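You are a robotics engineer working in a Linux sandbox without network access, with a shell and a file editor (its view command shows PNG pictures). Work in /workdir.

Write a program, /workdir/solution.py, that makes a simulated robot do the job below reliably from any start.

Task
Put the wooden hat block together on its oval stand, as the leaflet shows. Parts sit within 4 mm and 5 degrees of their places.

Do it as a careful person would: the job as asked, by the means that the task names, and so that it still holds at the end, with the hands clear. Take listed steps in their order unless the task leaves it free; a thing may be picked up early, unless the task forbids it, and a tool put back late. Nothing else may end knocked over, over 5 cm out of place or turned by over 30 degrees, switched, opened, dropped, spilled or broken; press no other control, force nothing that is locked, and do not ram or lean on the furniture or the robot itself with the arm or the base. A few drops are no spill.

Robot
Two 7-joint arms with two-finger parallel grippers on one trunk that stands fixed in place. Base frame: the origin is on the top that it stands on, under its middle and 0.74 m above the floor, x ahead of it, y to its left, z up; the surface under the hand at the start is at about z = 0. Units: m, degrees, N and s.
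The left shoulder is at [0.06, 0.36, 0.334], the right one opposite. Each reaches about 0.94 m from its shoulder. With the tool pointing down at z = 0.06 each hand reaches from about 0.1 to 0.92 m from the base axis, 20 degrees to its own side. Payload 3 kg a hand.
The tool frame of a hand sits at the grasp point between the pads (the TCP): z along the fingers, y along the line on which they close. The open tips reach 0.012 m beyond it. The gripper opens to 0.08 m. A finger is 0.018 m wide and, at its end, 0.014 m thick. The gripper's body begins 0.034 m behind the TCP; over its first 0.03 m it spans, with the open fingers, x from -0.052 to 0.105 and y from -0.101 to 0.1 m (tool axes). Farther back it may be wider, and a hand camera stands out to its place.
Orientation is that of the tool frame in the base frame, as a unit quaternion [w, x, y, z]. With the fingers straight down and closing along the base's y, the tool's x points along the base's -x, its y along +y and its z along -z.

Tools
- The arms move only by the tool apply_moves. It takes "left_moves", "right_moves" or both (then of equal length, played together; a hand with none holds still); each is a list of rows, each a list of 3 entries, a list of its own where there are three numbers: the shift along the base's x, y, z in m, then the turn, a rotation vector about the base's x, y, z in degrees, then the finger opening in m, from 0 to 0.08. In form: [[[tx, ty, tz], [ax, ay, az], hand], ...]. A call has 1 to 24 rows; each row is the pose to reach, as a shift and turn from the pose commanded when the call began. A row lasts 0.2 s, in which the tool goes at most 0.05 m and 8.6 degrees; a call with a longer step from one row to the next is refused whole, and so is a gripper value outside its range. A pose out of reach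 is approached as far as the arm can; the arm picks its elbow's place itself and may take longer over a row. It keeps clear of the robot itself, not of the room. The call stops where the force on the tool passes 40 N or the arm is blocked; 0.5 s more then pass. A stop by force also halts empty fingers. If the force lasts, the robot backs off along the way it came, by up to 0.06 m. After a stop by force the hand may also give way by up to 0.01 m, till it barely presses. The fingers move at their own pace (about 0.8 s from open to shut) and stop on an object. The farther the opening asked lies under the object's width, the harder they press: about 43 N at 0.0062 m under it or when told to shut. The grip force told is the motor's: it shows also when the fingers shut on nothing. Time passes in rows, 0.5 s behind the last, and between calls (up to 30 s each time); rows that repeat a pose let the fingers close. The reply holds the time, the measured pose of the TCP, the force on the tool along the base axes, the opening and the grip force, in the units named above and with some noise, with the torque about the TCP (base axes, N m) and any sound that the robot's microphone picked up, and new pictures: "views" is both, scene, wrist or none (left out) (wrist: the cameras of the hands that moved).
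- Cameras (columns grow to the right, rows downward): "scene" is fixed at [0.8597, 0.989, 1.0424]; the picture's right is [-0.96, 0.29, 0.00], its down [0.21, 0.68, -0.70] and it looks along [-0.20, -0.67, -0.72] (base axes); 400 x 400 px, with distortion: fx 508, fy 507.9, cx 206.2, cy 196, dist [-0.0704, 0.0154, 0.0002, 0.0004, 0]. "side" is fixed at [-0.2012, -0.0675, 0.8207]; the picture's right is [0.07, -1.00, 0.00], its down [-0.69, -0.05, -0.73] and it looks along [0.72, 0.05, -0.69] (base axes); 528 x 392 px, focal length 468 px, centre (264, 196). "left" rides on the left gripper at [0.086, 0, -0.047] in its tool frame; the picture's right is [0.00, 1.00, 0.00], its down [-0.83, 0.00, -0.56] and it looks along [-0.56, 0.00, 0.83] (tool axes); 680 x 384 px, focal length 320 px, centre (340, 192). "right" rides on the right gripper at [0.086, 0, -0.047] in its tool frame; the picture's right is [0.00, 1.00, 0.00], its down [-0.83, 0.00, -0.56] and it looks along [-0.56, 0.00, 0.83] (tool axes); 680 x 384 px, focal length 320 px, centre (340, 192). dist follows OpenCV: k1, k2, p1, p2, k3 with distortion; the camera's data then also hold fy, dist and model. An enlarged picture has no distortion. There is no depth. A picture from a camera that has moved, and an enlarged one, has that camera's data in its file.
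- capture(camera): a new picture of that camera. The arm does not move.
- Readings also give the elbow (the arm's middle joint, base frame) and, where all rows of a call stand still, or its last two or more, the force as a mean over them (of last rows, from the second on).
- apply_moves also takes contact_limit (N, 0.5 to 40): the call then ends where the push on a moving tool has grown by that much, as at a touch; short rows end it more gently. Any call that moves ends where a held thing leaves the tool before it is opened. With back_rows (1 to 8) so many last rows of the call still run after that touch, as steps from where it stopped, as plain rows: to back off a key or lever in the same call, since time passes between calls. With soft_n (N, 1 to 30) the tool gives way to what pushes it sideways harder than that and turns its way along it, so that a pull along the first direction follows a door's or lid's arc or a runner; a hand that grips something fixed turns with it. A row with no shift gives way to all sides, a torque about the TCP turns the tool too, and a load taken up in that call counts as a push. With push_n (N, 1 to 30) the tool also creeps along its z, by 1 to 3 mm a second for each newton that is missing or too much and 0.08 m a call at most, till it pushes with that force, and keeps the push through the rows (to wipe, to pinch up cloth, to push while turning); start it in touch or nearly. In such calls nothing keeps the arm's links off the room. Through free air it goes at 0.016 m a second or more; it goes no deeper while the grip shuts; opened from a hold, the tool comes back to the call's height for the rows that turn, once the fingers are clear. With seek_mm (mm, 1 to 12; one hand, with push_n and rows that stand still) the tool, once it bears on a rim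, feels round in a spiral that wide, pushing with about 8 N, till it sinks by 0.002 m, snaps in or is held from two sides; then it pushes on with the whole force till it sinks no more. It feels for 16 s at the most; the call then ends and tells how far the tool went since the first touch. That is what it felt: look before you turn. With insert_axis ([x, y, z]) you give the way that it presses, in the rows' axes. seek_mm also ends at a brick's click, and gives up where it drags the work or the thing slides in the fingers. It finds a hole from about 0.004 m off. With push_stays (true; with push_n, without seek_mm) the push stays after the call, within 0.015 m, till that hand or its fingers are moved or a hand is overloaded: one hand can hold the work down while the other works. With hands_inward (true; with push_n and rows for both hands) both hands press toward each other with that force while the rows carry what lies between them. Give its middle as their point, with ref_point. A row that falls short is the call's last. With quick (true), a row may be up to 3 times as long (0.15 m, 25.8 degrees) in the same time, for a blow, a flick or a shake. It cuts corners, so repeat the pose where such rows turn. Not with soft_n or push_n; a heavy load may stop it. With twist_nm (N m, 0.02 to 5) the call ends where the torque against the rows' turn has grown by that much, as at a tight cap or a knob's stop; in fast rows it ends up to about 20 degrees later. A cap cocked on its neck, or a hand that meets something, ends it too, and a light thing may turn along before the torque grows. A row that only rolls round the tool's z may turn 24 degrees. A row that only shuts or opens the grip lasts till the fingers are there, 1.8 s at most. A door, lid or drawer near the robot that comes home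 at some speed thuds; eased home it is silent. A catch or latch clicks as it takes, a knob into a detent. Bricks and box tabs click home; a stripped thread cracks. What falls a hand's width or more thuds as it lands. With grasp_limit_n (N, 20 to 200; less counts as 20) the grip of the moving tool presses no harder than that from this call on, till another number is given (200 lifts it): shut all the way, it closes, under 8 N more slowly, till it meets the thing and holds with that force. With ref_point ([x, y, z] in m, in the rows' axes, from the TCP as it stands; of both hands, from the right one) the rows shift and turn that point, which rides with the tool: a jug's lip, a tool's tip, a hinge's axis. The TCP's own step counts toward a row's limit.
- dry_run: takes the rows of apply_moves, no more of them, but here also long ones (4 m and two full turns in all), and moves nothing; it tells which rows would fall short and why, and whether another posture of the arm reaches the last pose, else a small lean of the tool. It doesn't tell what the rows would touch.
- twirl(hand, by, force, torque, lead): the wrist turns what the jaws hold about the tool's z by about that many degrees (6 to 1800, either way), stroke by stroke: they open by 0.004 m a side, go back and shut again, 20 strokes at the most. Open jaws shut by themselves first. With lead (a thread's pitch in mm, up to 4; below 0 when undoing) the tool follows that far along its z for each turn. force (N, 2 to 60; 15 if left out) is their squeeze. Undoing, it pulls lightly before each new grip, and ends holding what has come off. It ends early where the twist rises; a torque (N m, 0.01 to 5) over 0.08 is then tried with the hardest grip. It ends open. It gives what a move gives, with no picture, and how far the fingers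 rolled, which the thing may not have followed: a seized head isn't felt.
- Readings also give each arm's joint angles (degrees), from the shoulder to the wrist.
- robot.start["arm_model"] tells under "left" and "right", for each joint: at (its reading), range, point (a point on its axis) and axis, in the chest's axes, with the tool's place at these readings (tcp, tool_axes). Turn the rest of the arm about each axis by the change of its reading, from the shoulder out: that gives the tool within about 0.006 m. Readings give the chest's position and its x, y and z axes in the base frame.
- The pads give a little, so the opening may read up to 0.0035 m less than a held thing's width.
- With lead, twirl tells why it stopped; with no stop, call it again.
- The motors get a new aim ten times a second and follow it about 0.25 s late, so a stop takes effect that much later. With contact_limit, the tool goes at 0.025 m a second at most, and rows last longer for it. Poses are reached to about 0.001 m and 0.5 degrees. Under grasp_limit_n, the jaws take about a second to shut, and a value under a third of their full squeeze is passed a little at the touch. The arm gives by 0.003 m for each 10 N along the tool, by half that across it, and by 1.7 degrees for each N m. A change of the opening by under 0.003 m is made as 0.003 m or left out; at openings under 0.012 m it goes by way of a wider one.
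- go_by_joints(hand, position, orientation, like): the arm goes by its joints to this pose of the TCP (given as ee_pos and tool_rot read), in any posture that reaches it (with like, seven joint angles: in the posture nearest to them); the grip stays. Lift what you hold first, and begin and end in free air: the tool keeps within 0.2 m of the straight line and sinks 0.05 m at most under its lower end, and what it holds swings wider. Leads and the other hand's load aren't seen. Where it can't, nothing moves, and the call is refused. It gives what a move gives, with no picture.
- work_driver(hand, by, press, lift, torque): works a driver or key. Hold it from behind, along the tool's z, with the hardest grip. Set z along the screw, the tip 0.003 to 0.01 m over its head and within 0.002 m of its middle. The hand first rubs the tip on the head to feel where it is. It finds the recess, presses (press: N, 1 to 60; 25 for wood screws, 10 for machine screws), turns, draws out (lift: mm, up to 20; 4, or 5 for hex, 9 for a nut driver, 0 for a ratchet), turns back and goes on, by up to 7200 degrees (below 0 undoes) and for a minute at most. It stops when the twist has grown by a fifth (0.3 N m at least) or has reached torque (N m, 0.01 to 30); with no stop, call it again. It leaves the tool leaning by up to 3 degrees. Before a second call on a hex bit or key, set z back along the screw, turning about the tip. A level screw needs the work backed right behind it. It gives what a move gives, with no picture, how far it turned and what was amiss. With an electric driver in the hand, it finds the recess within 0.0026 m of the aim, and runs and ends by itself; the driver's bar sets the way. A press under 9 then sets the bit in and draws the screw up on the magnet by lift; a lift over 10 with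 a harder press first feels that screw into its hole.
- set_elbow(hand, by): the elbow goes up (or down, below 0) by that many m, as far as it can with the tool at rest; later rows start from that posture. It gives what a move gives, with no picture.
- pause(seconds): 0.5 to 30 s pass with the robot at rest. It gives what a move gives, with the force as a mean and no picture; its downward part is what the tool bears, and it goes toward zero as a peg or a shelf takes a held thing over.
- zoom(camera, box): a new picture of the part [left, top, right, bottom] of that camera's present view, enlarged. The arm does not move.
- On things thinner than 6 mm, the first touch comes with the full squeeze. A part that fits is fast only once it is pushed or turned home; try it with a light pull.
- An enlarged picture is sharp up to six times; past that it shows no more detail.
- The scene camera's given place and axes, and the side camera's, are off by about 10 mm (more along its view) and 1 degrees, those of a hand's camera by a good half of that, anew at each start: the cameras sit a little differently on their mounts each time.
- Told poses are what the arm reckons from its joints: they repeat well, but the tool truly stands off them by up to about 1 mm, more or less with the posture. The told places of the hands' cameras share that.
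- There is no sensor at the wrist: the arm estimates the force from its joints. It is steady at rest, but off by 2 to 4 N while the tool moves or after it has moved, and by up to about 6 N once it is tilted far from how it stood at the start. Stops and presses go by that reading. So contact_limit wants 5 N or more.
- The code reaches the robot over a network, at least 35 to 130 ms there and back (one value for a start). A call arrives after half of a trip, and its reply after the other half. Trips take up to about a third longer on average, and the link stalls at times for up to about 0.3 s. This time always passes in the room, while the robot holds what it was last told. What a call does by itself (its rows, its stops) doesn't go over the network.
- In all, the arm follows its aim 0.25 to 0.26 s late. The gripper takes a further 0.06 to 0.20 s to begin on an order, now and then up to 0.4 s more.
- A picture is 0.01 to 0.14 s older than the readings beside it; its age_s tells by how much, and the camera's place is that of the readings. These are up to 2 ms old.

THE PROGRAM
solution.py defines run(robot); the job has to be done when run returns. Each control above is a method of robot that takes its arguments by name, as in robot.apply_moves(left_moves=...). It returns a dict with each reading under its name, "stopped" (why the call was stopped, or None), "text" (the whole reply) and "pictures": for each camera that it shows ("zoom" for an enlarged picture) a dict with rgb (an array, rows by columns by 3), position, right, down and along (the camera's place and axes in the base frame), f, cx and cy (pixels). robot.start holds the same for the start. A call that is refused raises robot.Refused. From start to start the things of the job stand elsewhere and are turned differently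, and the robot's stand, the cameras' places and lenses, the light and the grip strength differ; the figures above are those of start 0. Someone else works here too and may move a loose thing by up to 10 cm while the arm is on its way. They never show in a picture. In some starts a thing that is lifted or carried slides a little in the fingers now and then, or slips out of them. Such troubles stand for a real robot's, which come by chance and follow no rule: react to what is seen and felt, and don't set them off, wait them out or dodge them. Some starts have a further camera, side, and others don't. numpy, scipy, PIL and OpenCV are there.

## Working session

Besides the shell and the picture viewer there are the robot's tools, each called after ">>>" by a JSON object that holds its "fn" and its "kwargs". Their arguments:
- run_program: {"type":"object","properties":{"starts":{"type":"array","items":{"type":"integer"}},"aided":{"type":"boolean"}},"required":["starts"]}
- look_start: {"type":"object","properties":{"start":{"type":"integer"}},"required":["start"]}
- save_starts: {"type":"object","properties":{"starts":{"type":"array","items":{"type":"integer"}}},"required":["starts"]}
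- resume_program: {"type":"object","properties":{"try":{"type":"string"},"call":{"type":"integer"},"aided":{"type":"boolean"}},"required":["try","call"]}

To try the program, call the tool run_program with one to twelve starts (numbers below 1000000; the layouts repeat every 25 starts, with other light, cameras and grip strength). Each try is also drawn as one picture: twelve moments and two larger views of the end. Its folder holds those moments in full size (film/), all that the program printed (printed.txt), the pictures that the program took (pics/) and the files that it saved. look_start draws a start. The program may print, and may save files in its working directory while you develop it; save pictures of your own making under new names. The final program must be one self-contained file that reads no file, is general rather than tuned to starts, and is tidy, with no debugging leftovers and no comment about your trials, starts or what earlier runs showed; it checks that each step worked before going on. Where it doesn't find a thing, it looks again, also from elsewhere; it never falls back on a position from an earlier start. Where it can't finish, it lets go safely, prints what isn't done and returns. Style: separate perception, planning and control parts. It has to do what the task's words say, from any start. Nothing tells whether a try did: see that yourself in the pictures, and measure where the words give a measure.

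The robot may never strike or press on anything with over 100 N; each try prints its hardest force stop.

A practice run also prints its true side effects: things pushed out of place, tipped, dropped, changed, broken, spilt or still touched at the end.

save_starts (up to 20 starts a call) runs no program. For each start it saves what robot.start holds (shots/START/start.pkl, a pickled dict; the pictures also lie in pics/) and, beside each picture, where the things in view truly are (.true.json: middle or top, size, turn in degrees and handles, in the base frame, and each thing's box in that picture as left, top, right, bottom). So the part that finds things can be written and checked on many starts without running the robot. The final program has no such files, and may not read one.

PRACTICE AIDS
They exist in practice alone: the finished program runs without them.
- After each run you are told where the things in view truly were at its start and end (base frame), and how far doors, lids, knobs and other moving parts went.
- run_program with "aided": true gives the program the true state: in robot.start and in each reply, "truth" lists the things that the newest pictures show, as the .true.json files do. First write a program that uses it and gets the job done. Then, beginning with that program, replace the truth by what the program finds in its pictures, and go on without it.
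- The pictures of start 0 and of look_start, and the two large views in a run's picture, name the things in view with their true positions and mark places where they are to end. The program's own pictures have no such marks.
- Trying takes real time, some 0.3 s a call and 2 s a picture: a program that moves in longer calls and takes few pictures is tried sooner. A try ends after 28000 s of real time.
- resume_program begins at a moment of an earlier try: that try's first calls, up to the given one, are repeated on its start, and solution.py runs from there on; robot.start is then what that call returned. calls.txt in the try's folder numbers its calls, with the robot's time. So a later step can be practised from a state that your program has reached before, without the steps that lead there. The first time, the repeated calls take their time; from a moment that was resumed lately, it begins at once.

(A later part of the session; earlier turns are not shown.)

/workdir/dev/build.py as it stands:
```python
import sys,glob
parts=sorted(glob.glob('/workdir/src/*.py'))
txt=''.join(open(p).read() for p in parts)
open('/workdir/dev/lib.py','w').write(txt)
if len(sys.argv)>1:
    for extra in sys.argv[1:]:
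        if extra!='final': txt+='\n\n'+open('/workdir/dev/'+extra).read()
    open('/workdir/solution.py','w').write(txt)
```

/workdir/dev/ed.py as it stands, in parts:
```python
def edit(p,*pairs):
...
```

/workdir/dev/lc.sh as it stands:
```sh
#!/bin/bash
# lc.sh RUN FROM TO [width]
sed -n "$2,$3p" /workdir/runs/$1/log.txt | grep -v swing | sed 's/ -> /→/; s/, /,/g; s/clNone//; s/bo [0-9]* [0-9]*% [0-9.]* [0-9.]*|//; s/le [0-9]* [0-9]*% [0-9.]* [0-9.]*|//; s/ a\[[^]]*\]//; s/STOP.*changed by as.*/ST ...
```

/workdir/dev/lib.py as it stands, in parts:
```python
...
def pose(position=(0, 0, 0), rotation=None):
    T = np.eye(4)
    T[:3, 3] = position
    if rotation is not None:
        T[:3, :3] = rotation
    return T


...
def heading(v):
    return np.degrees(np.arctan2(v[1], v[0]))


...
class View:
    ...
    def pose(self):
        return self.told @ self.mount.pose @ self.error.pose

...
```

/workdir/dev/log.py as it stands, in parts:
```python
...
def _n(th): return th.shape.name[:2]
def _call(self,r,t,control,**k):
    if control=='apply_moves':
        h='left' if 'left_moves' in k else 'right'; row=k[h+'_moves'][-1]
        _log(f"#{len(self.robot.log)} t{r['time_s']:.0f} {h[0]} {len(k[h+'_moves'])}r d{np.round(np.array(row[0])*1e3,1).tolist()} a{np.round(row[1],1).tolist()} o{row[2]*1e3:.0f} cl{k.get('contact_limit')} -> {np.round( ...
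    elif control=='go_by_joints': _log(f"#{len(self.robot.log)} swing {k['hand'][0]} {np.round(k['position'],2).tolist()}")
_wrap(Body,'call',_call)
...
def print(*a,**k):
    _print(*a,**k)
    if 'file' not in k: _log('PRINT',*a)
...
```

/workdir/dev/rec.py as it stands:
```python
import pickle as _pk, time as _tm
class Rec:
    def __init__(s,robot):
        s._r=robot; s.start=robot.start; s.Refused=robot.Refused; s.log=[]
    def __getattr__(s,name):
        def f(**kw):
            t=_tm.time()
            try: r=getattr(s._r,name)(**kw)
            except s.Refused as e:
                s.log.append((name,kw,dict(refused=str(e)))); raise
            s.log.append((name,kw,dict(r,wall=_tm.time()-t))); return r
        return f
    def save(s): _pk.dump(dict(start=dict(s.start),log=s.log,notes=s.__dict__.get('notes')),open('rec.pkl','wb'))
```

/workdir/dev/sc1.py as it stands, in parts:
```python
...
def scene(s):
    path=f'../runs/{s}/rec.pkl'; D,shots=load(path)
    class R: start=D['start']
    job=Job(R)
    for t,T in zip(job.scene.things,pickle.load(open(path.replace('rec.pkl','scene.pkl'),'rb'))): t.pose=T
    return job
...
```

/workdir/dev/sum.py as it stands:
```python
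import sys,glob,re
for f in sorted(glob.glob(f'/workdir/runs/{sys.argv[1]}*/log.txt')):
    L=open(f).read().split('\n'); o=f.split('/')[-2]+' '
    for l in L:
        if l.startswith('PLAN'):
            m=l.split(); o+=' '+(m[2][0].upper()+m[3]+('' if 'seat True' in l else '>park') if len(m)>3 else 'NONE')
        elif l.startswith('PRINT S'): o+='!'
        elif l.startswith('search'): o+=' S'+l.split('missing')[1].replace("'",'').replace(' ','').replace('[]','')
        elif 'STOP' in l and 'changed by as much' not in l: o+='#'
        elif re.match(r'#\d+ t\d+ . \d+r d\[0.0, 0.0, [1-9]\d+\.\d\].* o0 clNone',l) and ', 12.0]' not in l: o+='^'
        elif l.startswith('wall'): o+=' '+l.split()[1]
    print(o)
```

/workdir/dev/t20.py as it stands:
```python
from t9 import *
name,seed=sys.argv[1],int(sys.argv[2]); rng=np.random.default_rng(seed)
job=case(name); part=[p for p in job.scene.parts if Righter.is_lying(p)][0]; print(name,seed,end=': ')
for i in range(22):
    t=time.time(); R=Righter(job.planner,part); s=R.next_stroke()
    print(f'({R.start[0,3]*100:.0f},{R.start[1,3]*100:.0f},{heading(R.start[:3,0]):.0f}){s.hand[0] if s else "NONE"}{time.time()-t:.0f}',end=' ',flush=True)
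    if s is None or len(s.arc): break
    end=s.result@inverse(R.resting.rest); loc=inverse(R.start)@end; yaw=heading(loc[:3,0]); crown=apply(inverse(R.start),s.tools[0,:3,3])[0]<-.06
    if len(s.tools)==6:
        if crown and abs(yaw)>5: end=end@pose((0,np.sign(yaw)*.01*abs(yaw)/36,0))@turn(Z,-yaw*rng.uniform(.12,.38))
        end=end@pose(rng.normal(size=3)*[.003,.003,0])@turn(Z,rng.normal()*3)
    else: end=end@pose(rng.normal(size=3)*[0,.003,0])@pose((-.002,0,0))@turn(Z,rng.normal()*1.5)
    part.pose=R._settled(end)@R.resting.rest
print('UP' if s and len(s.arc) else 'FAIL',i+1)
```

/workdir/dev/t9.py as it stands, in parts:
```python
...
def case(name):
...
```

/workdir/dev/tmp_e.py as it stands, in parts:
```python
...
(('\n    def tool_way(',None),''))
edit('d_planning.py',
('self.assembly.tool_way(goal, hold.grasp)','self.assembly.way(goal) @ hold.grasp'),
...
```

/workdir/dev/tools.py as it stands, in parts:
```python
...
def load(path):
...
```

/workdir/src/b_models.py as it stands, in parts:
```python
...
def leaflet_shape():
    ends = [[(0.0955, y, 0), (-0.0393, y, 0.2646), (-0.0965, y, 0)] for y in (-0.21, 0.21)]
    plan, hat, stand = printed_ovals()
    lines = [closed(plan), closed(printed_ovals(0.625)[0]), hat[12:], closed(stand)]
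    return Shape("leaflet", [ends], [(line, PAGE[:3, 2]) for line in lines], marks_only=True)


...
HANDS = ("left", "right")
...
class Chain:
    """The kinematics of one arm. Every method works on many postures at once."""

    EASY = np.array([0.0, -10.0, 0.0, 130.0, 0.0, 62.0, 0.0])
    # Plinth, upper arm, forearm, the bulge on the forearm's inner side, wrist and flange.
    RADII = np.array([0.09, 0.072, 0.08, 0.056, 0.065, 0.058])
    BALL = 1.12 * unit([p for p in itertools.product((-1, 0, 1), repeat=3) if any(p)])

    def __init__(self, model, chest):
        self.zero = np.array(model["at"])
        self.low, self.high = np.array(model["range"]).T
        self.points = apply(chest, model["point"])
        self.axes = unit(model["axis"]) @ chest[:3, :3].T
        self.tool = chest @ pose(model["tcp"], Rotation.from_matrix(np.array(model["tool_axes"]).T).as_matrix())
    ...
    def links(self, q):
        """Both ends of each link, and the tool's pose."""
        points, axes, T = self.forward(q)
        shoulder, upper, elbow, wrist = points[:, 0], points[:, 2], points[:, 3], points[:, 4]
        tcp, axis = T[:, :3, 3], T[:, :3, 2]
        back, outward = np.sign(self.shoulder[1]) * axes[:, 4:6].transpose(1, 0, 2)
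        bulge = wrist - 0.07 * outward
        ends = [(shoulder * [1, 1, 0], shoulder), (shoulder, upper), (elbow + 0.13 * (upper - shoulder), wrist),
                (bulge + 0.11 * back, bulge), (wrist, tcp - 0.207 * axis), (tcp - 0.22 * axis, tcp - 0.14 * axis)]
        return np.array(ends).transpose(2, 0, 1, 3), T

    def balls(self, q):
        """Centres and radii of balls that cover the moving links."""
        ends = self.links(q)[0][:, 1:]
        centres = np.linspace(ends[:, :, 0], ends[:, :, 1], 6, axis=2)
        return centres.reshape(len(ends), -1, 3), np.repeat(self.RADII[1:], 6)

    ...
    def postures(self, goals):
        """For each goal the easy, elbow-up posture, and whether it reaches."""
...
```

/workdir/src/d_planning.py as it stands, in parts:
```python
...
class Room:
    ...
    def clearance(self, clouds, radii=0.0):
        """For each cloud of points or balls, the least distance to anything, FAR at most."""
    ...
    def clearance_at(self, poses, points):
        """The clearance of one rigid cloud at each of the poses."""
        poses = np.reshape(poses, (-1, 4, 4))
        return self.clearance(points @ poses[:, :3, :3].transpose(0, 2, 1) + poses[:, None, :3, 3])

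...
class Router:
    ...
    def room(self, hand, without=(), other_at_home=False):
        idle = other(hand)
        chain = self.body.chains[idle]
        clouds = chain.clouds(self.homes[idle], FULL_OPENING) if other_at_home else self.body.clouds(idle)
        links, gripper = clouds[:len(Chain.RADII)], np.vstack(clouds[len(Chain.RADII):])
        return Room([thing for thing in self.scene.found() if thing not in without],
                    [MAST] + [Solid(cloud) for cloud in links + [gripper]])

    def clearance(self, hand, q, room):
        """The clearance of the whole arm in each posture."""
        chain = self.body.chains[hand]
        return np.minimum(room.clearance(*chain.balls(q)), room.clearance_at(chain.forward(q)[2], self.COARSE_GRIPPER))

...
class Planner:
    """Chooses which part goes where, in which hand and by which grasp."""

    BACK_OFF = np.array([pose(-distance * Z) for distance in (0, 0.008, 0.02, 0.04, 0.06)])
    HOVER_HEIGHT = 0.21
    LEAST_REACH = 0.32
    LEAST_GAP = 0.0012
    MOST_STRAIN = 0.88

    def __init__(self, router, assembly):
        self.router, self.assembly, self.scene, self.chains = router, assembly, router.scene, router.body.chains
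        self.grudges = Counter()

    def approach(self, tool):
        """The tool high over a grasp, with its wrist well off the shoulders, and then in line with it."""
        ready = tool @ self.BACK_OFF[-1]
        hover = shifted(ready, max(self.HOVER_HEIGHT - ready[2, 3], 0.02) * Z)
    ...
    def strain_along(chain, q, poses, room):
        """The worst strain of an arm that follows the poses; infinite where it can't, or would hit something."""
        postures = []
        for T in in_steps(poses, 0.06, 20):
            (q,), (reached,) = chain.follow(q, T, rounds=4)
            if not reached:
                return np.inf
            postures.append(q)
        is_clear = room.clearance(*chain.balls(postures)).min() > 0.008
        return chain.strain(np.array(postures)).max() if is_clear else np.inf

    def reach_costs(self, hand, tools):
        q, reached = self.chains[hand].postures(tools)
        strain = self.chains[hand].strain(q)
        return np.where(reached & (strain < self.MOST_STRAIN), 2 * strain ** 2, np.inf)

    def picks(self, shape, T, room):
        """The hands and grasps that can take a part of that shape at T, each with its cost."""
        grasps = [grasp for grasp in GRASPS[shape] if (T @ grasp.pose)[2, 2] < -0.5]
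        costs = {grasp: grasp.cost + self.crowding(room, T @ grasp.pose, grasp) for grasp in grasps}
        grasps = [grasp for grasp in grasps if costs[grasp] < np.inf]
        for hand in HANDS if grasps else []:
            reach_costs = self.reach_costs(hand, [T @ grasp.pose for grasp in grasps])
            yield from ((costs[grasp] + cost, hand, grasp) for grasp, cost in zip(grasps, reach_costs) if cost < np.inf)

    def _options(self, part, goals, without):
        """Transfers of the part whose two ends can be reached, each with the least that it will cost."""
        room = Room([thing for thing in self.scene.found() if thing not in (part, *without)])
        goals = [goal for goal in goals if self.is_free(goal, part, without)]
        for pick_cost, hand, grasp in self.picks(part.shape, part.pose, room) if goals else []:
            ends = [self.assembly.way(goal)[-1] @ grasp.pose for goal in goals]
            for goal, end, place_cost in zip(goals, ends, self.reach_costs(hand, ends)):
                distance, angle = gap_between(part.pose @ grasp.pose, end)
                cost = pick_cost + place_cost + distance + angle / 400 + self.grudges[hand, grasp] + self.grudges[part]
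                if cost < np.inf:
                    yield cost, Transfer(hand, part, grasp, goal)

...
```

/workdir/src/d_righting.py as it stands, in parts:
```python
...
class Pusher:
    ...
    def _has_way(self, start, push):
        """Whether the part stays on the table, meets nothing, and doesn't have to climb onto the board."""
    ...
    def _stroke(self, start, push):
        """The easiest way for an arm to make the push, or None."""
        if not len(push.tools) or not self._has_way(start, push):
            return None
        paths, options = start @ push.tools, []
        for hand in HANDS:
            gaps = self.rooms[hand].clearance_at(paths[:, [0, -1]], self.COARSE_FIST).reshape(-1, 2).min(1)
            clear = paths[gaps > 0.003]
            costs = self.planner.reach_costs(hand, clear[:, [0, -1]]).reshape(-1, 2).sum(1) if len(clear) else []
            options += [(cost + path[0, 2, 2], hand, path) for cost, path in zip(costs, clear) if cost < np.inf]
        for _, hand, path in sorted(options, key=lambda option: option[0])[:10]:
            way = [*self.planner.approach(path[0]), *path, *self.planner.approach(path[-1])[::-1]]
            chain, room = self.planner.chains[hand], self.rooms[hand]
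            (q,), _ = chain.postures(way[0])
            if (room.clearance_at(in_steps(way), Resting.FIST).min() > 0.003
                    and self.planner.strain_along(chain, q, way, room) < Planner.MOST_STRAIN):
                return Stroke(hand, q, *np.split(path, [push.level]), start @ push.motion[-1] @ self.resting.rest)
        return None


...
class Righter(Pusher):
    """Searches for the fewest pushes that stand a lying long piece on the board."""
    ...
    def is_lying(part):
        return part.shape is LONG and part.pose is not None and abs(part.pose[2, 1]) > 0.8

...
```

```bash
cd /workdir/dev; export OMP_NUM_THREADS=1 OPENBLAS_NUM_THREADS=1; python - <<'E'
from ed import edit
edit('b_models.py',
('''        bulge = wrist - 0.07 * outward
''',''),
('''(bulge + 0.11 * back, bulge), (wrist, tcp - 0.207 * axis), (tcp - 0.22 * axis, tcp - 0.14 * axis)]''',
'''(wrist + 0.11 * back - 0.075 * outward, wrist - 0.06 * outward),
                (wrist, tcp - 0.207 * axis), (tcp - 0.22 * axis, tcp - 0.14 * axis)]'''),
('0.08, 0.056, 0.065','0.08, 0.055, 0.065'),
('''[(0.0955, y, 0), (-0.0393, y, 0.2646), (-0.0965, y, 0)]''','''[(0.0955, y, 0), (-0.0393, y, 0.2646), (-0.042, y, 0.2646), (-0.0965, y, 0)]'''))
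edit('d_planning.py',
('''    def reach_costs(self, hand, tools):
        q, reached = self.chains[hand].postures(tools)
        strain = self.chains[hand].strain(q)
        return np.where(reached & (strain < self.MOST_STRAIN), 2 * strain ** 2, np.inf)
''','''    def reach_costs(self, hand, tools, room):
        """How hard each of the tool's poses is for the arm; infinite where it can't get there clear of the room."""
        chain = self.chains[hand]
        q, reached = chain.postures(tools)
        strain, is_clear = chain.strain(q), room.clearance(*chain.balls(q)) > self.ARM_GAP
        return np.where(reached & is_clear & (strain < self.MOST_STRAIN), 2 * strain ** 2, np.inf)
'''),
('''room.clearance(*chain.balls(postures)).min() > 0.008''','''room.clearance(*chain.balls(postures)).min() > Planner.ARM_GAP'''),
('''    LEAST_GAP = 0.0012
''','''    LEAST_GAP = 0.0012
    ARM_GAP = 0.008
'''),
('''self.reach_costs(hand, [T @ grasp.pose for grasp in grasps])''','''self.reach_costs(hand, [T @ grasp.pose for grasp in grasps], room)'''),
('''self.reach_costs(hand, ends))''','''self.reach_costs(hand, ends, room))'''))
edit('d_righting.py',
('''        for hand in HANDS:
            gaps = self.rooms[hand].clearance_at(paths[:, [0, -1]], self.COARSE_FIST).reshape(-1, 2).min(1)
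            clear = paths[gaps > 0.003]
            costs = self.planner.reach_costs(hand, clear[:, [0, -1]]).reshape(-1, 2).sum(1) if len(clear) else []
''','''        for hand, room in self.rooms.items():
            gaps = room.clearance_at(paths[:, [0, -1]], self.COARSE_FIST).reshape(-1, 2).min(1)
            clear = paths[gaps > 0.003]
            costs = self.planner.reach_costs(hand, clear[:, [0, -1]], room).reshape(-1, 2).sum(1) if len(clear) else []
'''))
E
python build.py; grep -n "reach_costs" *.py | grep -v "^lib\|^xlib\|^sol_" | head; cat > t27.py <<'E'
from t9 import *
job=case(sys.argv[1]); part=[p for p in job.scene.parts if Righter.is_lying(p)][0]; R=Righter(job.planner,part)
print(R.start[:3,3],heading(R.start[:3,0]),job.scene.leaflet.pose[:3,3],heading(job.scene.leaflet.pose[:3,0]))
for push in R.resting.slides:
    t=time.time(); s=R._stroke(R.start,push); end=R.start@push.motion[-1]
    print(end[:2,3].round(2),round(heading(end[:3,0])),R._has_way(R.start,push),s and (s.hand,s.tools[0,:3,3],s.tools[0,:3,2].round(1),s.posture.round()),f'{time.time()-t:.1f}')
E
python t27.py 037_start33:163
```

```text
t10.py:9:        o+=f' {h} {len(c)} {(R.planner.reach_costs(h,c[:,[0,-1]]).reshape(-1,2).sum(1)<np.inf).sum() if len(c) else 0}'
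t12.py:8:        c=R.planner.reach_costs(hand,clear[:,[0,-1]]).reshape(-1,2) if len(clear) else np.zeros((0,2))
tmp_e.py:13:('_reach_costs','reach_costs'),
tmp_e.py:16:                for goal, end, place_cost in zip(goals, ends, self.reach_costs(hand, ends)):
[0.28  0.378 0.   ] -5.653650777966503 [ 0.173 -0.013  0.001] 0.20107091899133903
[0.3  0.38] -6 True None 0.4
[0.34 0.37] -6 False None 0.0
[0.29 0.38] 10 True None 0.4
[0.29 0.38] 31 True None 0.4
[0.29 0.38] -21 True ('left', array([0.193, 0.43 , 0.038]), array([-0.1, -0.8, -0.6]), array([-59., -21.,  -1., 163.,  18.,  86., -15.])) 0.5
[0.29 0.37] -42 True ('left', array([0.193, 0.43 , 0.038]), array([-0.1, -0.8, -0.6]), array([-59., -21.,  -1., 163.,  18.,  86., -15.])) 0.5
[0.28 0.4 ] -6 True ('right', array([0.264, 0.261, 0.044]), array([-0.3,  0. , -1. ]), array([63., 30.,  3., 95., 18., 63., 61.])) 0.5
[0.29 0.44] -6 True ('right', array([0.264, 0.261, 0.044]), array([-0.3,  0. , -1. ]), array([63., 30.,  3., 95., 18., 63., 61.])) 0.5
[0.28 0.35] -6 True ('left', array([0.298, 0.498, 0.04 ]), array([-0.6,  0.1, -0.8]), array([-19., -12.,   1., 150., -14.,  74., -47.])) 0.6
[0.27 0.32] -6 True ('left', array([0.284, 0.493, 0.045]), array([-0.6, -0.5, -0.6]), array([-34.,   2.,   0., 137.,   4.,  91.,   3.])) 0.6
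[0.26 0.38] -6 True ('right', array([0.356, 0.379, 0.041]), array([-0.2,  0.2, -1. ]), array([62., 48.,  4., 67., 16., 59., 77.])) 0.8
[0.22 0.38] -6 False None 0.0
[0.27 0.38] 10 True ('right', array([0.364, 0.394, 0.044]), array([ 0. ,  0.3, -1. ]), array([ 64.,  45.,   2.,  75.,   7.,  44., -23.])) 0.5
[0.26 0.37] 33 True ('right', array([0.364, 0.394, 0.044]), array([ 0. ,  0.3, -1. ]), array([ 64.,  45.,   2.,  75.,   7.,  44., -23.])) 0.5
[0.27 0.38] -22 True ('right', array([0.355, 0.342, 0.042]), array([ 0.,  0., -1.]), array([65., 49., -0., 61., -0., 69., 41.])) 0.5
[0.26 0.39] -44 True ('right', array([0.355, 0.342, 0.037]), array([-0.3,  0. , -1. ]), array([60., 57.,  3., 48., 14., 82., 35.])) 0.5
[0.28 0.38] 9 True ('right', array([0.362, 0.414, 0.039]), array([ 0. ,  0.3, -1. ]), array([  65.,   50.,    2.,   66.,    6.,   47., -142.])) 0.5
[0.27 0.38] 30 True ('left', array([0.364, 0.418, 0.032]), array([-0.6,  0.1, -0.8]), array([ -6.,  -4.,   0., 141.,  -7.,  76.,  22.])) 0.5
[0.28 0.38] -20 True ('right', array([0.351, 0.307, 0.042]), array([ 0.,  0., -1.]), array([65., 40., -0., 77., -0., 62., 40.])) 0.5
[0.27 0.38] -41 True ('right', array([0.352, 0.307, 0.037]), array([-0.3,  0. , -1. ]), array([59., 46.,  3., 67., 15., 75., 32.])) 0.5
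```

```bash
cd /workdir/dev; export OMP_NUM_THREADS=1 OPENBLAS_NUM_THREADS=1; (for s in 0 1 3; do python t20.py 037_start51:90 $s; done; python t20.py 1 2) > o1.txt 2>&1 &
cd /workdir/dev; export OMP_NUM_THREADS=1 OPENBLAS_NUM_THREADS=1; (for s in 0 1 3; do python t20.py 037_start33:163 $s; done;  python t20.py 019_start8:94 2) > o2.txt 2>&1; wait; cat o1.txt o2.txt
```

```text
Still running in the background as job /tmp/bash_jobs.1000/a898fe0a5b06 (pid 10435).
```

```bash
cd /workdir/dev; cat o1.txt o2.txt
```

```text
037_start51:90 0: (32,23,0)r25 (32,29,1)r29 (32,35,4)r14 (31,35,-32)l15 (31,34,-43)r71 (26,38,-44)l68 (26,37,-74)r88 (24,43,-74)r37 (22,49,-72)l10 (22,48,-81)l6 (27,49,-77)l6 (33,50,-73)l5 (36,44,-72)l5 (41,46,-76)l4 (43,44,-91)l4 UP 15
037_start51:90 1: (32,23,0)r25 (32,29,-4)r11 (33,35,-2)r15 (33,41,-0)l7 (34,40,-29)r13 (37,45,-29)l11 (37,43,-64)r11 (37,46,-102)l5 (42,44,-96)l7 (42,46,-101)l4 (41,44,-91)l4 UP 11
037_start51:90 3: (32,23,0)r25 (33,28,-1)r15 (33,34,-2)r25 (33,41,-3)l7 (33,39,-30)r14 (36,45,-30)l12 (36,43,-51)r5 (36,44,-83)l6 (42,45,-81)l4 (43,44,-88)l4 UP 10
1 2: (32,23,0)r35 (32,28,-7)r12 (33,31,-5)r17 (34,37,-6)r16 (34,43,-6)l9 (34,42,-26)r13 (37,47,-29)l8 (37,45,-57)r5 (37,45,-90)l4 (43,45,-88)l3 UP 10
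037_start33:163 0: (28,38,-6)l154 (29,37,-33)r17 (29,37,-71)r14 (28,40,-116)r9 (31,46,-118)l7 (34,51,-118)l6 (34,53,-77)l5 (40,55,-78)l6 (39,54,-88)l4 (42,54,-88)l4 UP 10
037_start33:163 1: (28,38,-6)l151 (29,36,-30)r19 (28,37,-64)r10 (28,39,-105)l9 (29,45,-105)r9 (31,51,-105)l9 (33,57,-113)l6 (38,55,-112)l5 (39,54,-104)l6 (42,53,-105)l5 (42,54,-94)l4 UP 11
037_start33:163 3: (28,38,-6)l153 (28,37,-38)r12 (26,39,-79)r11 (26,39,-96)l10 (26,45,-94)l11 (33,45,-94)l11 (33,50,-95)l8 (34,56,-96)l6 (40,55,-93)l6 (42,55,-102)l4 (41,53,-91)l4 UP 11
019_start8:94 2: (28,38,-5)l159 (28,36,-30)r10 (31,41,-29)l15 (32,40,-57)r8 (31,42,-97)r12 (31,48,-97)l15 (32,54,-94)l6 (38,53,-99)l6 (38,53,-82)l5 (44,54,-79)l5 (45,53,-89)l4 UP 11
```

```bash
cd /workdir/dev; python - <<'E'
t=open('log.txt' if 0 else 'log.py').read()
t=t.replace("def _call(self,r,t,control,**k):\n","def _call(self,r,t,control,**k):\n    for l in r['text'].split('\\n'):\n        if 'leant' in l or 'out of reach' in l: print('NOTE',len(self.robot.log),l[:120])\n")
open('log.py','w').write(t)
E
python build.py rec.py log.py; cp -r ../src src_038; awk 'length>120' lib.py
```

```text
(no output)
```

>>> {"fn": "run_program", "kwargs": {"starts": [76,58,41,36,56,32,34,35]}}

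```text
start 76: the program ran to its end; ended at 963 s after 407 calls; force stops 0; side effects: none; picture: runs/038_start76/film.png
truly, at the start (base frame, m): oval block stand middle [0.553, -0.012, 0.03], turned 4.0 degrees; brim half middle [0.584, -0.243, 0.026], turned -89.0 degrees; brim half middle [0.463, -0.424, 0.026], turned 74.0 degrees; long crown piece middle [0.319, 0.225, 0.025], turned 91.0 degrees; long crown piece middle [0.51, 0.26, 0.063], turned 89.0 degrees; short crown piece middle [0.611, 0.176, 0.063], turned 95.0 degrees; short crown piece middle [0.672, 0.255, 0.063], turned -62.0 degrees; key piece middle [0.588, 0.351, 0.073], turned -179.0 degrees; hat board middle [0.528, -0.015, 0.006], turned 91.0 degrees; leaflet middle [0.18, 0.067, 0.133], turned 90.0 degrees
truly, at the end (base frame, m): oval block stand middle [0.553, -0.012, 0.03], turned 4.0 degrees; brim half middle [0.487, -0.016, 0.042], turned -176.0 degrees; brim half middle [0.62, -0.007, 0.042], turned 4.0 degrees; long crown piece middle [0.558, -0.062, 0.079], turned -176.0 degrees; long crown piece middle [0.55, 0.039, 0.079], turned 4.0 degrees; short crown piece middle [0.617, -0.007, 0.079], turned 4.0 degrees; short crown piece middle [0.49, -0.016, 0.079], turned -176.0 degrees; key piece middle [0.553, -0.012, 0.089], turned -176.0 degrees
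Setback: the brim half is no longer where it was
The hat block is put together.

start 58: the program ran to its end; ended at 1031 s after 454 calls; force stops 0; side effects: none; picture: runs/038_start58/film.png
truly, at the start (base frame, m): oval block stand middle [0.512, 0.073, 0.03], turned 89.0 degrees; brim half middle [0.507, -0.135, 0.026], turned -91.0 degrees; brim half middle [0.502, -0.33, 0.026], turned 64.0 degrees; long crown piece middle [0.277, 0.379, 0.025], turned 84.0 degrees; long crown piece middle [0.465, 0.392, 0.063], turned 69.0 degrees; short crown piece middle [0.602, 0.261, 0.063], turned 93.0 degrees; short crown piece middle [0.634, 0.349, 0.063], turned 62.0 degrees; key piece middle [0.591, 0.46, 0.073], turned -103.0 degrees; hat board middle [0.512, 0.073, 0.006], turned 89.0 degrees; leaflet middle [0.172, -0.011, 0.133], turned 91.0 degrees
truly, at the end (base frame, m): oval block stand middle [0.513, 0.073, 0.03], turned 88.0 degrees; brim half middle [0.511, 0.006, 0.042], turned -92.0 degrees; brim half middle [0.515, 0.14, 0.042], turned 88.0 degrees; long crown piece middle [0.564, 0.071, 0.079], turned -92.0 degrees; long crown piece middle [0.463, 0.075, 0.079], turned 88.0 degrees; short crown piece middle [0.516, 0.137, 0.079], turned 88.0 degrees; short crown piece middle [0.51, 0.009, 0.079], turned -92.0 degrees; key piece middle [0.514, 0.072, 0.089], turned -92.0 degrees; yellow scrap tray middle [0.48, -0.655, 0.013], turned 90.0 degrees
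Setback: the board is no longer where it was
NOTE 167 left hand out of reach, approached as far as the arm can: row 7 (row 7: the arm would meet the robot's body; short by 0.
NOTE 168 left hand out of reach, approached as far as the arm can: row 1 (row 1: the arm would meet the robot's body; short by 0.
NOTE 170 left hand out of reach, approached as far as the arm can: row 1 (row 1: the arm would meet the robot's body; short by 0.
NOTE 186 left hand out of reach, approached as far as the arm can: row 7 (row 7: the arm would meet the robot's body; short by 0.
NOTE 187 left hand out of reach, approached as far as the arm can: row 1 (row 1: the arm would meet the robot's body; short by 0.
NOTE 189 left hand out of reach, approached as far as the arm can: row 1 (row 1: the arm would meet the robot's body; short by 0.
The hat block is put together.

start 41: the program ran to its end; ended at 477 s after 246 calls; force stops 0; side effects: none; picture: runs/038_start41/film.png
truly, at the start (base frame, m): oval block stand middle [0.533, 0.076, 0.03], turned 91.0 degrees; brim half middle [0.536, -0.132, 0.026], turned -89.0 degrees; brim half middle [0.538, -0.258, 0.026], turned -89.0 degrees; long crown piece middle [0.351, 0.337, 0.061], turned -177.0 degrees; long crown piece middle [0.515, 0.351, 0.063], turned 89.0 degrees; short crown piece middle [0.587, 0.313, 0.063], turned 172.0 degrees; short crown piece middle [0.672, 0.367, 0.063], turned -119.0 degrees; key piece middle [0.561, 0.588, 0.025], turned 178.0 degrees; hat board middle [0.533, 0.076, 0.006], turned 91.0 degrees; leaflet middle [0.207, -0.024, 0.133], turned 83.0 degrees
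truly, at the end (base frame, m): oval block stand middle [0.533, 0.076, 0.03], turned 91.0 degrees; brim half middle [0.534, 0.009, 0.042], turned -89.0 degrees; brim half middle [0.533, 0.143, 0.042], turned 91.0 degrees; long crown piece middle [0.483, 0.077, 0.079], turned 91.0 degrees; long crown piece middle [0.584, 0.076, 0.079], turned -90.0 degrees; short crown piece middle [0.533, 0.14, 0.079], turned 91.0 degrees; short crown piece middle [0.534, 0.013, 0.079], turned -89.0 degrees; key piece middle [0.534, 0.076, 0.089], turned 90.0 degrees; yellow scrap tray middle [0.48, -0.655, 0.013], turned 90.0 degrees
The hat block is put together.

start 36: the program ran to its end; ended at 576 s after 303 calls; force stops 1, the hardest at 65 N; side effects: none; picture: runs/038_start36/film.png
truly, at the start (base frame, m): oval block stand middle [0.522, 0.014, 0.03], turned 89.0 degrees; brim half middle [0.518, -0.195, 0.026], turned -91.0 degrees; brim half middle [0.511, -0.363, 0.026], turned 78.0 degrees; long crown piece middle [0.359, 0.285, 0.062], turned -50.0 degrees; long crown piece middle [0.513, 0.289, 0.063], turned 87.0 degrees; short crown piece middle [0.597, 0.231, 0.063], turned 79.0 degrees; short crown piece middle [0.679, 0.281, 0.063], turned -145.0 degrees; key piece middle [0.644, 0.416, 0.073], turned -156.0 degrees; hat board middle [0.522, 0.014, 0.006], turned 89.0 degrees; leaflet middle [0.23, -0.026, 0.133], turned 91.0 degrees
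truly, at the end (base frame, m): oval block stand middle [0.523, 0.013, 0.03], turned 89.0 degrees; brim half middle [0.522, -0.054, 0.042], turned -91.0 degrees; brim half middle [0.524, 0.08, 0.042], turned 89.0 degrees; long crown piece middle [0.574, 0.013, 0.079], turned -91.0 degrees; long crown piece middle [0.473, 0.015, 0.079], turned 89.0 degrees; short crown piece middle [0.525, 0.077, 0.079], turned 89.0 degrees; short crown piece middle [0.523, -0.051, 0.079], turned -91.0 degrees; key piece middle [0.523, 0.012, 0.089], turned -91.0 degrees
Setback: the brim half slipped out of the fingers
Setback: the long crown piece slipped out of the fingers
Setback: the short crown piece slipped out of the fingers
The hat block is put together.

start 56: the program ran to its end; ended at 423 s after 238 calls; force stops 0; side effects: none; picture: runs/038_start56/film.png
truly, at the start (base frame, m): oval block stand middle [0.48, 0.038, 0.03], turned 91.0 degrees; brim half middle [0.483, -0.171, 0.026], turned -89.0 degrees; brim half middle [0.484, -0.297, 0.026], turned -89.0 degrees; long crown piece middle [0.312, 0.258, 0.062], turned -150.0 degrees; long crown piece middle [0.462, 0.313, 0.063], turned 89.0 degrees; short crown piece middle [0.629, 0.222, 0.063], turned -169.0 degrees; short crown piece middle [0.567, 0.314, 0.063], turned 88.0 degrees; key piece middle [0.561, 0.399, 0.073], turned -179.0 degrees; hat board middle [0.48, 0.038, 0.006], turned 91.0 degrees
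truly, at the end (base frame, m): oval block stand middle [0.481, 0.038, 0.03], turned 91.0 degrees; brim half middle [0.482, -0.029, 0.042], turned -89.0 degrees; brim half middle [0.48, 0.105, 0.042], turned 91.0 degrees; long crown piece middle [0.532, 0.039, 0.079], turned -90.0 degrees; long crown piece middle [0.43, 0.037, 0.079], turned 90.0 degrees; short crown piece middle [0.48, 0.102, 0.079], turned 91.0 degrees; short crown piece middle [0.481, -0.026, 0.079], turned -89.0 degrees; key piece middle [0.482, 0.037, 0.089], turned 91.0 degrees
Setback: the short crown piece won't stay over its place
The hat block is put together.

start 32: the program ran to its end; ended at 385 s after 204 calls; force stops 0; side effects: none; picture: runs/038_start32/film.png
truly, at the start (base frame, m): oval block stand middle [0.531, 0.085, 0.03], turned 90.0 degrees; brim half middle [0.529, -0.123, 0.026], turned -90.0 degrees; brim half middle [0.595, -0.327, 0.026], turned 91.0 degrees; long crown piece middle [0.388, 0.349, 0.063], turned 60.0 degrees; long crown piece middle [0.518, 0.36, 0.063], turned 88.0 degrees; short crown piece middle [0.618, 0.275, 0.063], turned 94.0 degrees; short crown piece middle [0.623, 0.36, 0.063], turned 87.0 degrees; key piece middle [0.678, 0.474, 0.073], turned -136.0 degrees; hat board middle [0.531, 0.085, 0.006], turned 90.0 degrees; leaflet middle [0.215, -0.018, 0.133], turned 86.0 degrees
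truly, at the end (base frame, m): oval block stand middle [0.531, 0.085, 0.03], turned 89.0 degrees; brim half middle [0.531, 0.018, 0.042], turned -91.0 degrees; brim half middle [0.532, 0.152, 0.042], turned 89.0 degrees; long crown piece middle [0.481, 0.086, 0.079], turned 89.0 degrees; long crown piece middle [0.582, 0.084, 0.079], turned -91.0 degrees; short crown piece middle [0.531, 0.021, 0.079], turned -90.0 degrees; short crown piece middle [0.532, 0.149, 0.079], turned 89.0 degrees; key piece middle [0.531, 0.085, 0.089], turned -91.0 degrees; yellow scrap tray middle [0.48, -0.655, 0.013], turned 90.0 degrees
The hat block is put together.

start 34: the program ran to its end; ended at 400 s after 225 calls; force stops 0; side effects: none; picture: runs/038_start34/film.png
truly, at the start (base frame, m): oval block stand middle [0.515, 0.08, 0.03], turned 87.0 degrees; brim half middle [0.506, -0.128, 0.026], turned -93.0 degrees; brim half middle [0.454, -0.339, 0.025], turned 134.0 degrees; long crown piece middle [0.401, 0.352, 0.063], turned -123.0 degrees; long crown piece middle [0.512, 0.355, 0.063], turned 85.0 degrees; short crown piece middle [0.662, 0.273, 0.063], turned 66.0 degrees; short crown piece middle [0.617, 0.351, 0.063], turned 84.0 degrees; key piece middle [0.574, 0.573, 0.025], turned 166.0 degrees; hat board middle [0.515, 0.08, 0.006], turned 87.0 degrees
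truly, at the end (base frame, m): oval block stand middle [0.515, 0.08, 0.03], turned 87.0 degrees; brim half middle [0.513, 0.013, 0.042], turned -93.0 degrees; brim half middle [0.519, 0.146, 0.042], turned 88.0 degrees; long crown piece middle [0.567, 0.077, 0.079], turned -93.0 degrees; long crown piece middle [0.466, 0.081, 0.079], turned 87.0 degrees; short crown piece middle [0.519, 0.143, 0.079], turned 87.0 degrees; short crown piece middle [0.513, 0.015, 0.079], turned -93.0 degrees; key piece middle [0.516, 0.079, 0.089], turned 87.0 degrees; yellow scrap tray middle [0.48, -0.655, 0.013], turned 90.0 degrees
The hat block is put together.

start 35: the program ran to its end; ended at 349 s after 202 calls; force stops 0; side effects: none; picture: runs/038_start35/film.png
truly, at the start (base frame, m): oval block stand middle [0.513, -0.028, 0.03], turned 86.0 degrees; brim half middle [0.5, -0.236, 0.026], turned -94.0 degrees; brim half middle [0.414, -0.419, 0.026], turned 98.0 degrees; long crown piece middle [0.433, 0.29, 0.063], turned -85.0 degrees; long crown piece middle [0.516, 0.247, 0.063], turned 84.0 degrees; short crown piece middle [0.61, 0.156, 0.063], turned 90.0 degrees; short crown piece middle [0.621, 0.24, 0.063], turned 83.0 degrees; key piece middle [0.603, 0.357, 0.073], turned -76.0 degrees; hat board middle [0.513, -0.028, 0.006], turned 86.0 degrees; leaflet middle [0.177, 0.014, 0.133], turned 95.0 degrees
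truly, at the end (base frame, m): oval block stand middle [0.514, -0.028, 0.03], turned 86.0 degrees; brim half middle [0.51, -0.095, 0.042], turned -94.0 degrees; brim half middle [0.518, 0.039, 0.042], turned 86.0 degrees; long crown piece middle [0.565, -0.031, 0.079], turned -94.0 degrees; long crown piece middle [0.464, -0.026, 0.079], turned 86.0 degrees; short crown piece middle [0.51, -0.092, 0.079], turned -94.0 degrees; short crown piece middle [0.519, 0.036, 0.079], turned 86.0 degrees; key piece middle [0.515, -0.029, 0.089], turned -94.0 degrees
The hat block is put together.
```

```bash
cd /workdir/dev; python sum.py 038; grep -n "STOP" ../runs/038_start36/log.txt | grep -v "changed by as much" | cut -c1-230; grep -n "PRINT S" ../runs/038_start{36,56,58,76}/log.txt | cut -c1-150
```

```text
038_start32  S Lbr Rbr# Rlo# Llo Lsh Lsh^ Lke 666s
038_start34  S Lbr Lbr Rlo# Llo Lsh Lsh Lke>park Lke 673s
038_start35  S Lbr Rbr# Llo Rlo# Lsh Lsh^ Lke 611s
038_start36  S Lbr#! S Rbr# Lbr Llo Rlo#! S Rlo# Lsh Lsh#! S NONE S Rsh>park# Rsh# Lke 941s
038_start41  S[ke] S Lbr Rbr Rlo# Llo^ Lsh Lsh Lke>park Lke 798s
038_start56  S Lbr Rbr# Rlo# Rlo# Lsh Lke>park Lsh!^ Lsh Lke 716s
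038_start58  S Lbr Rbr Llo!^ S NONE S NONE S NONE S NONE S NONE S NONE S NONE S NONE S NONE S NONE S NONE S NONE#^ S Llo Lsh Lsh Lke 1602s
038_start76  S Rbr! S Rbr# Rbr Llo NONE S NONE S NONE S NONE# S NONE S NONE S NONE S NONE S NONE S NONE^ S Llo Rsh# Lsh Lke 1419s
21:#27 t70 l 2r d[0.0, 0.0, 12.0] a[0.0, 0.0, 0.0] o0 clNone -> [522.3, -240.0, 55.5] F[1.4, -2.4, 2.8] w0.0 STOP stopped in row 2 (left hand): the force on the tool passed its limit a 
52:#59 t128 r 1r d[-0.4, -0.1, -4.6] a[0.3, 0.2, -0.2] o0 cl9.0 -> [476.2, 109.9, 43.4] F[-0.5, 0.7, -2.4] w42.4 STOP stopped in row 1 (right hand): the force on the tool changed by as muc 
115:#123 t228 r 20r d[65.1, -91.0, 131.4] a[2.5, 8.2, -41.5] o0 clNone -> [396.9, 228.1, 130.6] F[-1.8, -7.7, 14.8] w0.0 STOP stopped in row 5 (right hand): the held thing left the tool; the comma 
145:#154 t285 r 1r d[0.3, 0.7, -5.4] a[0.2, -0.1, -0.1] o0 cl9.0 -> [574.7, 11.5, 105.3] F[0.3, 1.2, -3.0] w49.3 STOP stopped in row 1 (right hand): the force on the tool changed by as muc 
185:#194 t352 l 17r d[53.6, -233.9, 118.0] a[0.0, 0.0, 0.0] o0 clNone -> [468.0, 191.5, 151.7] F[0.6, 0.3, -1.3] w0.0 STOP stopped in row 3 (left hand): the held thing left the tool; the comman 
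231:#241 t473 r 1r d[0.5, -0.6, -21.1] a[0.1, 0.1, -0.3] o0 cl9.0 -> [519.2, -313.2, 80.1] F[1.4, 1.8, 0.3] w53.2 STOP stopped in row 1 (right hand): the force on the tool changed by as muc 
256:#267 t516 r 1r d[-0.5, 0.3, -5.3] a[0.1, 0.2, -0.2] o0 cl9.0 -> [523.8, -51.1, 102.2] F[-0.5, 0.2, -0.3] w53.2 STOP stopped in row 1 (right hand): the force on the tool changed by as muc 
../runs/038_start36/log.txt:22:PRINT Setback: the brim half slipped out of the fingers
../runs/038_start36/log.txt:116:PRINT Setback: the long crown piece slipped out of the fingers
../runs/038_start36/log.txt:186:PRINT Setback: the short crown piece slipped out of the fingers
../runs/038_start56/log.txt:177:PRINT Setback: the short crown piece won't stay over its place
../runs/038_start58/log.txt:72:PRINT Setback: the board is no longer where it was
../runs/038_start76/log.txt:19:PRINT Setback: the brim half is no longer where it was
```

```bash
cd /workdir/dev; ./lc.sh 038_start36 14 24 170; python - <<'E'
import pickle
D=pickle.load(open('../runs/038_start36/rec.pkl','rb'))
for c in (26,27): print([l for l in D['log'][c-1][2]['text'].split('\n') if not l.startswith(('right','chest'))])
E
echo; ./lc.sh 038_start56 158 190 190; echo; sed -n 62,76p ../runs/038_start58/log.txt | cut -c1-200
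```

```text
PLAN left br at [0.519,-0.195,0.011] grasp [0.046,0.0,0.014] lean 0 seat True [0.522,-0.053,0.027] q [53.0,45.0,-0.0,69.0,-0.0,66.0,-128.0]
  track 1v st 160 95% 0.4 0.0|br 240 69% 0.1 0.0|br 295 80% 0.3 0.1|
#23 l 5r d[0.7,0.9,-123.3] o56 cl12.0→[517.9,-240.0,87.0] F[-1.5,-0.8,0.7] w55.9  
  track 1v st 157 92% 0.1 0.0|br 326 84% 0.0 0.1|br 253 84% 0.2 0.2|
#25 l 3r d[-0.2,-1.0,-61.1] o56 cl12.0→[518.4,-240.8,25.6] F[-0.1,-1.4,-1.0] w55.9  
#26 l 3r d[0.0,0.0,0.0] o0 →[517.9,-241.1,25.5] F[0.5,-0.5,-0.7] w42.8  
#27 l 2r d[0.0,0.0,12.0] o0 →[522.3,-240.0,55.5] F[1.4,-2.4,2.8] w0.0 STOP stopped in row 2 (left hand): the force on the tool passed its limit a 
PRINT Setback: the brim half slipped out of the fingers
#28 l 7r d[-0.6,1.2,154.5] o0 →[521.2,-239.2,206.4] F[1.2,-1.0,-1.7] w0.0  
WITHDRAWN
['time_s: 68.4', 'left_ee_pos: [0.5179, -0.2411, 0.0255]', 'left_tool_rot: [0.001, 1.0, -0.007, 0.001]', 'left_wrist_force: [0.5, -0.5, -0.7]', 'left_mean force: [0.02, -0.54, -0.38]', 'left_torque: [0.05, 0.03, -0.12]', 'left_width: 0.0428', 'left_finger_force: 34.8', 'left_joint angles: [52.7, 61.8, 0.1, 67.3, -0.1, 50.8, -128.1]', 'left_elbow: [0.2519, 0.108, 0.4111]', "left joints allow a turn about the tool's z of: [90.0, -270.0]"]
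['time_s: 70.0', 'left_ee_pos: [0.5223, -0.24, 0.0555]', 'left_tool_rot: [0.01, 1.0, -0.006, 0.005]', 'left_wrist_force: [1.4, -2.4, 2.8]', 'left_torque: [0.15, 0.1, -0.01]', 'left_width: 0.0', 'left_finger_force: 27.3', 'left_joint angles: [52.2, 58.0, 0.3, 70.0, -0.1, 50.8, -128.3]', 'left_elbow: [0.2508, 0.1139, 0.432]', "left joints allow a turn about the tool's z of: [90.0, -270.0]", 'stops so far: 1, the hardest at 65 N', 'stopped in row 2 (left hand): the force on the tool passed its limit at 65 N (the readings are from after the stop); the commanded pose is now the measured one']

#164 l 3r d[0.2,-0.3,-63.7] o68 cl12.0→[568.1,312.7,146.4] F[-1.5,-1.7,1.0] w68.3  
  track 1v st 91 64% 0.1 0.0|br 85 37% 0.2 0.0|sh 156 84% 0.1 0.0|ke 30 83% 0.5 0.1|
#166 l 4r d[-0.8,-0.1,-60.2] o68 cl12.0→[567.6,312.2,86.0] F[-2.7,-1.4,0.9] w68.3  
#167 l 3r d[0.0,0.0,0.0] o0 →[567.4,312.4,86.0] F[-1.8,-0.3,1.1] w53.3  
#168 l 2r d[0.0,0.0,12.0] o0 →[567.0,312.3,97.8] F[-2.0,-0.8,-2.0] w53.3  
  track 1v st 21 89% 0.2 0.0|*sh 101 90% 0.8 0.8|ke 54 93% 0.1 0.0|
#170 l 20r d[-222.9,-134.7,7.9] o0 →[344.4,177.2,106.5] F[-1.8,-2.2,-1.5] w53.3  
#171 l 20r d[0.0,0.0,0.0] o0 →[344.3,177.4,106.4] F[-2.1,-1.6,-0.1] w53.3  
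#172 l 19r d[137.1,-196.5,117.5] o0 →[481.1,-18.8,223.3] F[-2.0,-0.2,-1.7] w53.3  
  track 1v st 30 94% 0.2 0.1|br 25 93% 0.4 0.0|br 115 89% 0.5 0.1|lo 118 98% 0.1 0.0|lo 88 67% 0.3 0.1|sh 91 88% 0.4 0.0|*sh 101 80% 2.0 0.2|
#174 l 2r d[-1.0,1.4,-11.5] o0 cl12.0→[480.6,-18.1,212.2] F[-2.9,-1.9,1.5] w53.3  
  track 1v st 28 97% 0.2 0.0|br 26 85% 0.1 0.0|br 121 86% 0.2 0.0|lo 126 98% 0.1 0.0|lo 66 82% 0.2 0.1|sh 93 92% 0.3 0.1|*sh 102 61% 1.6 1.5|
#176 l 2r d[0.1,0.7,0.7] o0 cl12.0→[480.1,-17.3,212.9] F[-0.1,-2.8,0.0] w53.3  
  track 1v st 29 94% 0.2 0.1|br 17 100% 0.1 0.0|br 114 86% 0.1 0.0|lo 118 98% 0.1 0.0|lo 93 68% 0.2 0.1|sh 93 93% 0.3 0.1|*sh 101 78% 1.8 1.4|
#178 l 2r d[-0.2,0.1,-1.6] o0 cl12.0→[480.2,-16.7,210.9] F[-1.3,-3.0,1.3] w53.3  
  track 1v st 30 94% 0.1 0.0|br 24 94% 0.1 0.0|br 126 85% 0.0 0.0|lo 125 98% 0.1 0.0|lo 70 80% 0.2 0.1|sh 93 93% 0.1 0.0|*sh 106 66% 3.0 2.3|
#180 l 2r d[0.8,-0.4,2.9] o0 cl12.0→[481.3,-17.7,213.9] F[-1.8,-1.8,-0.9] w53.3  
  track 1v st 29 94% 0.2 0.1|br 17 96% 0.0 0.0|br 107 86% 0.0 0.0|lo 116 98% 0.0 0.0|lo 95 62% 0.1 0.1|sh 94 94% 0.1 0.0|*sh 100 79% 3.0 2.3|
#182 l 2r d[-1.5,0.7,-2.6] o0 cl12.0→[479.9,-16.9,211.7] F[-0.4,-1.0,0.4] w53.3  
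PRINT Setback: the short crown piece won't stay over its place
#183 l 1r d[0.0,0.0,20.0] o0 →[479.5,-16.4,231.7] F[-1.4,-0.8,-1.2] w53.3  
WITHDRAWN
#184 l 16r d[4.0,-277.3,-0.1] o0 →[484.1,-294.2,231.4] F[-2.6,0.1,-0.8] w53.3  
  track 1v *sh 99 85% 2.0 0.3|
#186 l 6r d[-0.6,2.3,-132.7] o0 cl12.0→[483.3,-291.3,99.2] F[-1.6,-1.4,0.6] w53.3  
  track 1v *sh 100 89% 0.9 0.1|
#188 l 1r d[0.2,-1.0,0.3] o0 cl12.0→[483.1,-292.7,98.4] F[-1.1,-0.8,-0.2] w53.3  
#189 l 1r d[0.4,0.4,-19.9] o0 cl9.0→[483.9,-291.9,85.6] F[-2.8,0.4,2.4] w53.3 STOP
#190 l 3r d[0.0,0.0,0.0] o63 →[483.5,-292.7,85.7] F[-1.7,-0.9,1.9] w63.2  
#191 l 9r d[0.3,-0.3,124.3] o63 →[483.8,-292.7,209.3] F[-0.8,-2.4,-0.3] w63.2  
  track 1v sh 109 92% 1.0 0.4|
SEATED br 1.0 -1.2 0.4|br -0.3 1.9 0.3|lo -1.0 2.5 -0.0|lo 0.4 -0.5 0.5|sh 1.1 -1.3 0.6|
PLAN left sh at [0.484,-0.291,0.011] grasp [0.0,0.0,0.075] lean 0 seat True [0.482,-0.027,0.026] q [57.0,52.0,0.0,57.0,0.0,71.0,-34.0]

PLAN 0.4s left lo at [0.465, 0.393, 0.012] grasp [0.0, 0.0, 0.075] lean 0 seat True [0.462, 0.074, 0.027] q [-5.0, -13.0, 0.0, 153.0, -0.0, 40.0, -115.0]
#71 swing r [0.4, -0.52, 0.42]
#72 swing l [0.47, 0.39, 0.21]
  track 1v 0.4s bo 129 67% 0.1 0.0|st 93 79% 0.3 0.0|br 138 80% 0.2 0.0|br 39 66% 0.2 0.0|lo 141 76% 0.8 1.3|lo 123 99% 0.5 0.0|sh 126 93% 0.9 0.1|sh 128 95% 0.2 0.0|ke 66 99% 2.5 0.3|
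#74 t149 l 3r d[-0.1, -1.0, -63.5] a[0.2, 0.2, -0.1] o64 cl12.0 -> [464.8, 392.0, 146.8] F[-0.3, -0.1, 1.6] w63.5  
  track 1v 0.3s bo 102 43% 0.0 0.0|st 53 79% 0.2 0.0|br 48 95% 0.1 0.0|lo 100 68% 0.8 0.4|lo 168 99% 0.2 0.0|sh 80 86% 0.0 0.1|sh 113 95% 0.5 0.0|ke 84 97% 0.1 0.1|
#76 t153 l 4r d[0.6, 0.4, -59.8] a[-0.2, -0.1, -0.0] o64 cl12.0 -> [465.7, 392.5, 87.1] F[-0.1, 0.0, 1.1] w63.5  
#77 t154 l 3r d[0.0, 0.0, 0.0] a[0, 0, 0] o0 clNone -> [465.4, 392.5, 87.0] F[-0.6, 0.2, 1.0] w49.3  
#78 t155 l 2r d[0.0, 0.0, 12.0] a[0.0, 0.0, 0.0] o0 clNone -> [465.1, 392.2, 98.5] F[0.8, -0.3, -4.1] w49.3  
  track 1v 0.3s bo LOST|st 29 65% 0.1 0.0|lo 71 93% 4.6 3.5|*lo 155 99% 0.5 0.2|sh 45 90% 0.1 0.0|sh 85 84% 0.5 0.1|ke 70 100% 0.2 0.0|
PRINT Setback: the board is no longer where it was
#80 t156 l 1r d[0.0, 0.0, 20.0] a[0.0, 0.0, 0.0] o0 clNone -> [465.5, 392.1, 119.0] F[0.0, 0.3, -4.0] w49.3  
WITHDRAWN
#81 swing r [0.49, -0.45, 0.47]
#83 swing r [0.45, -0.15, 0.47]
```

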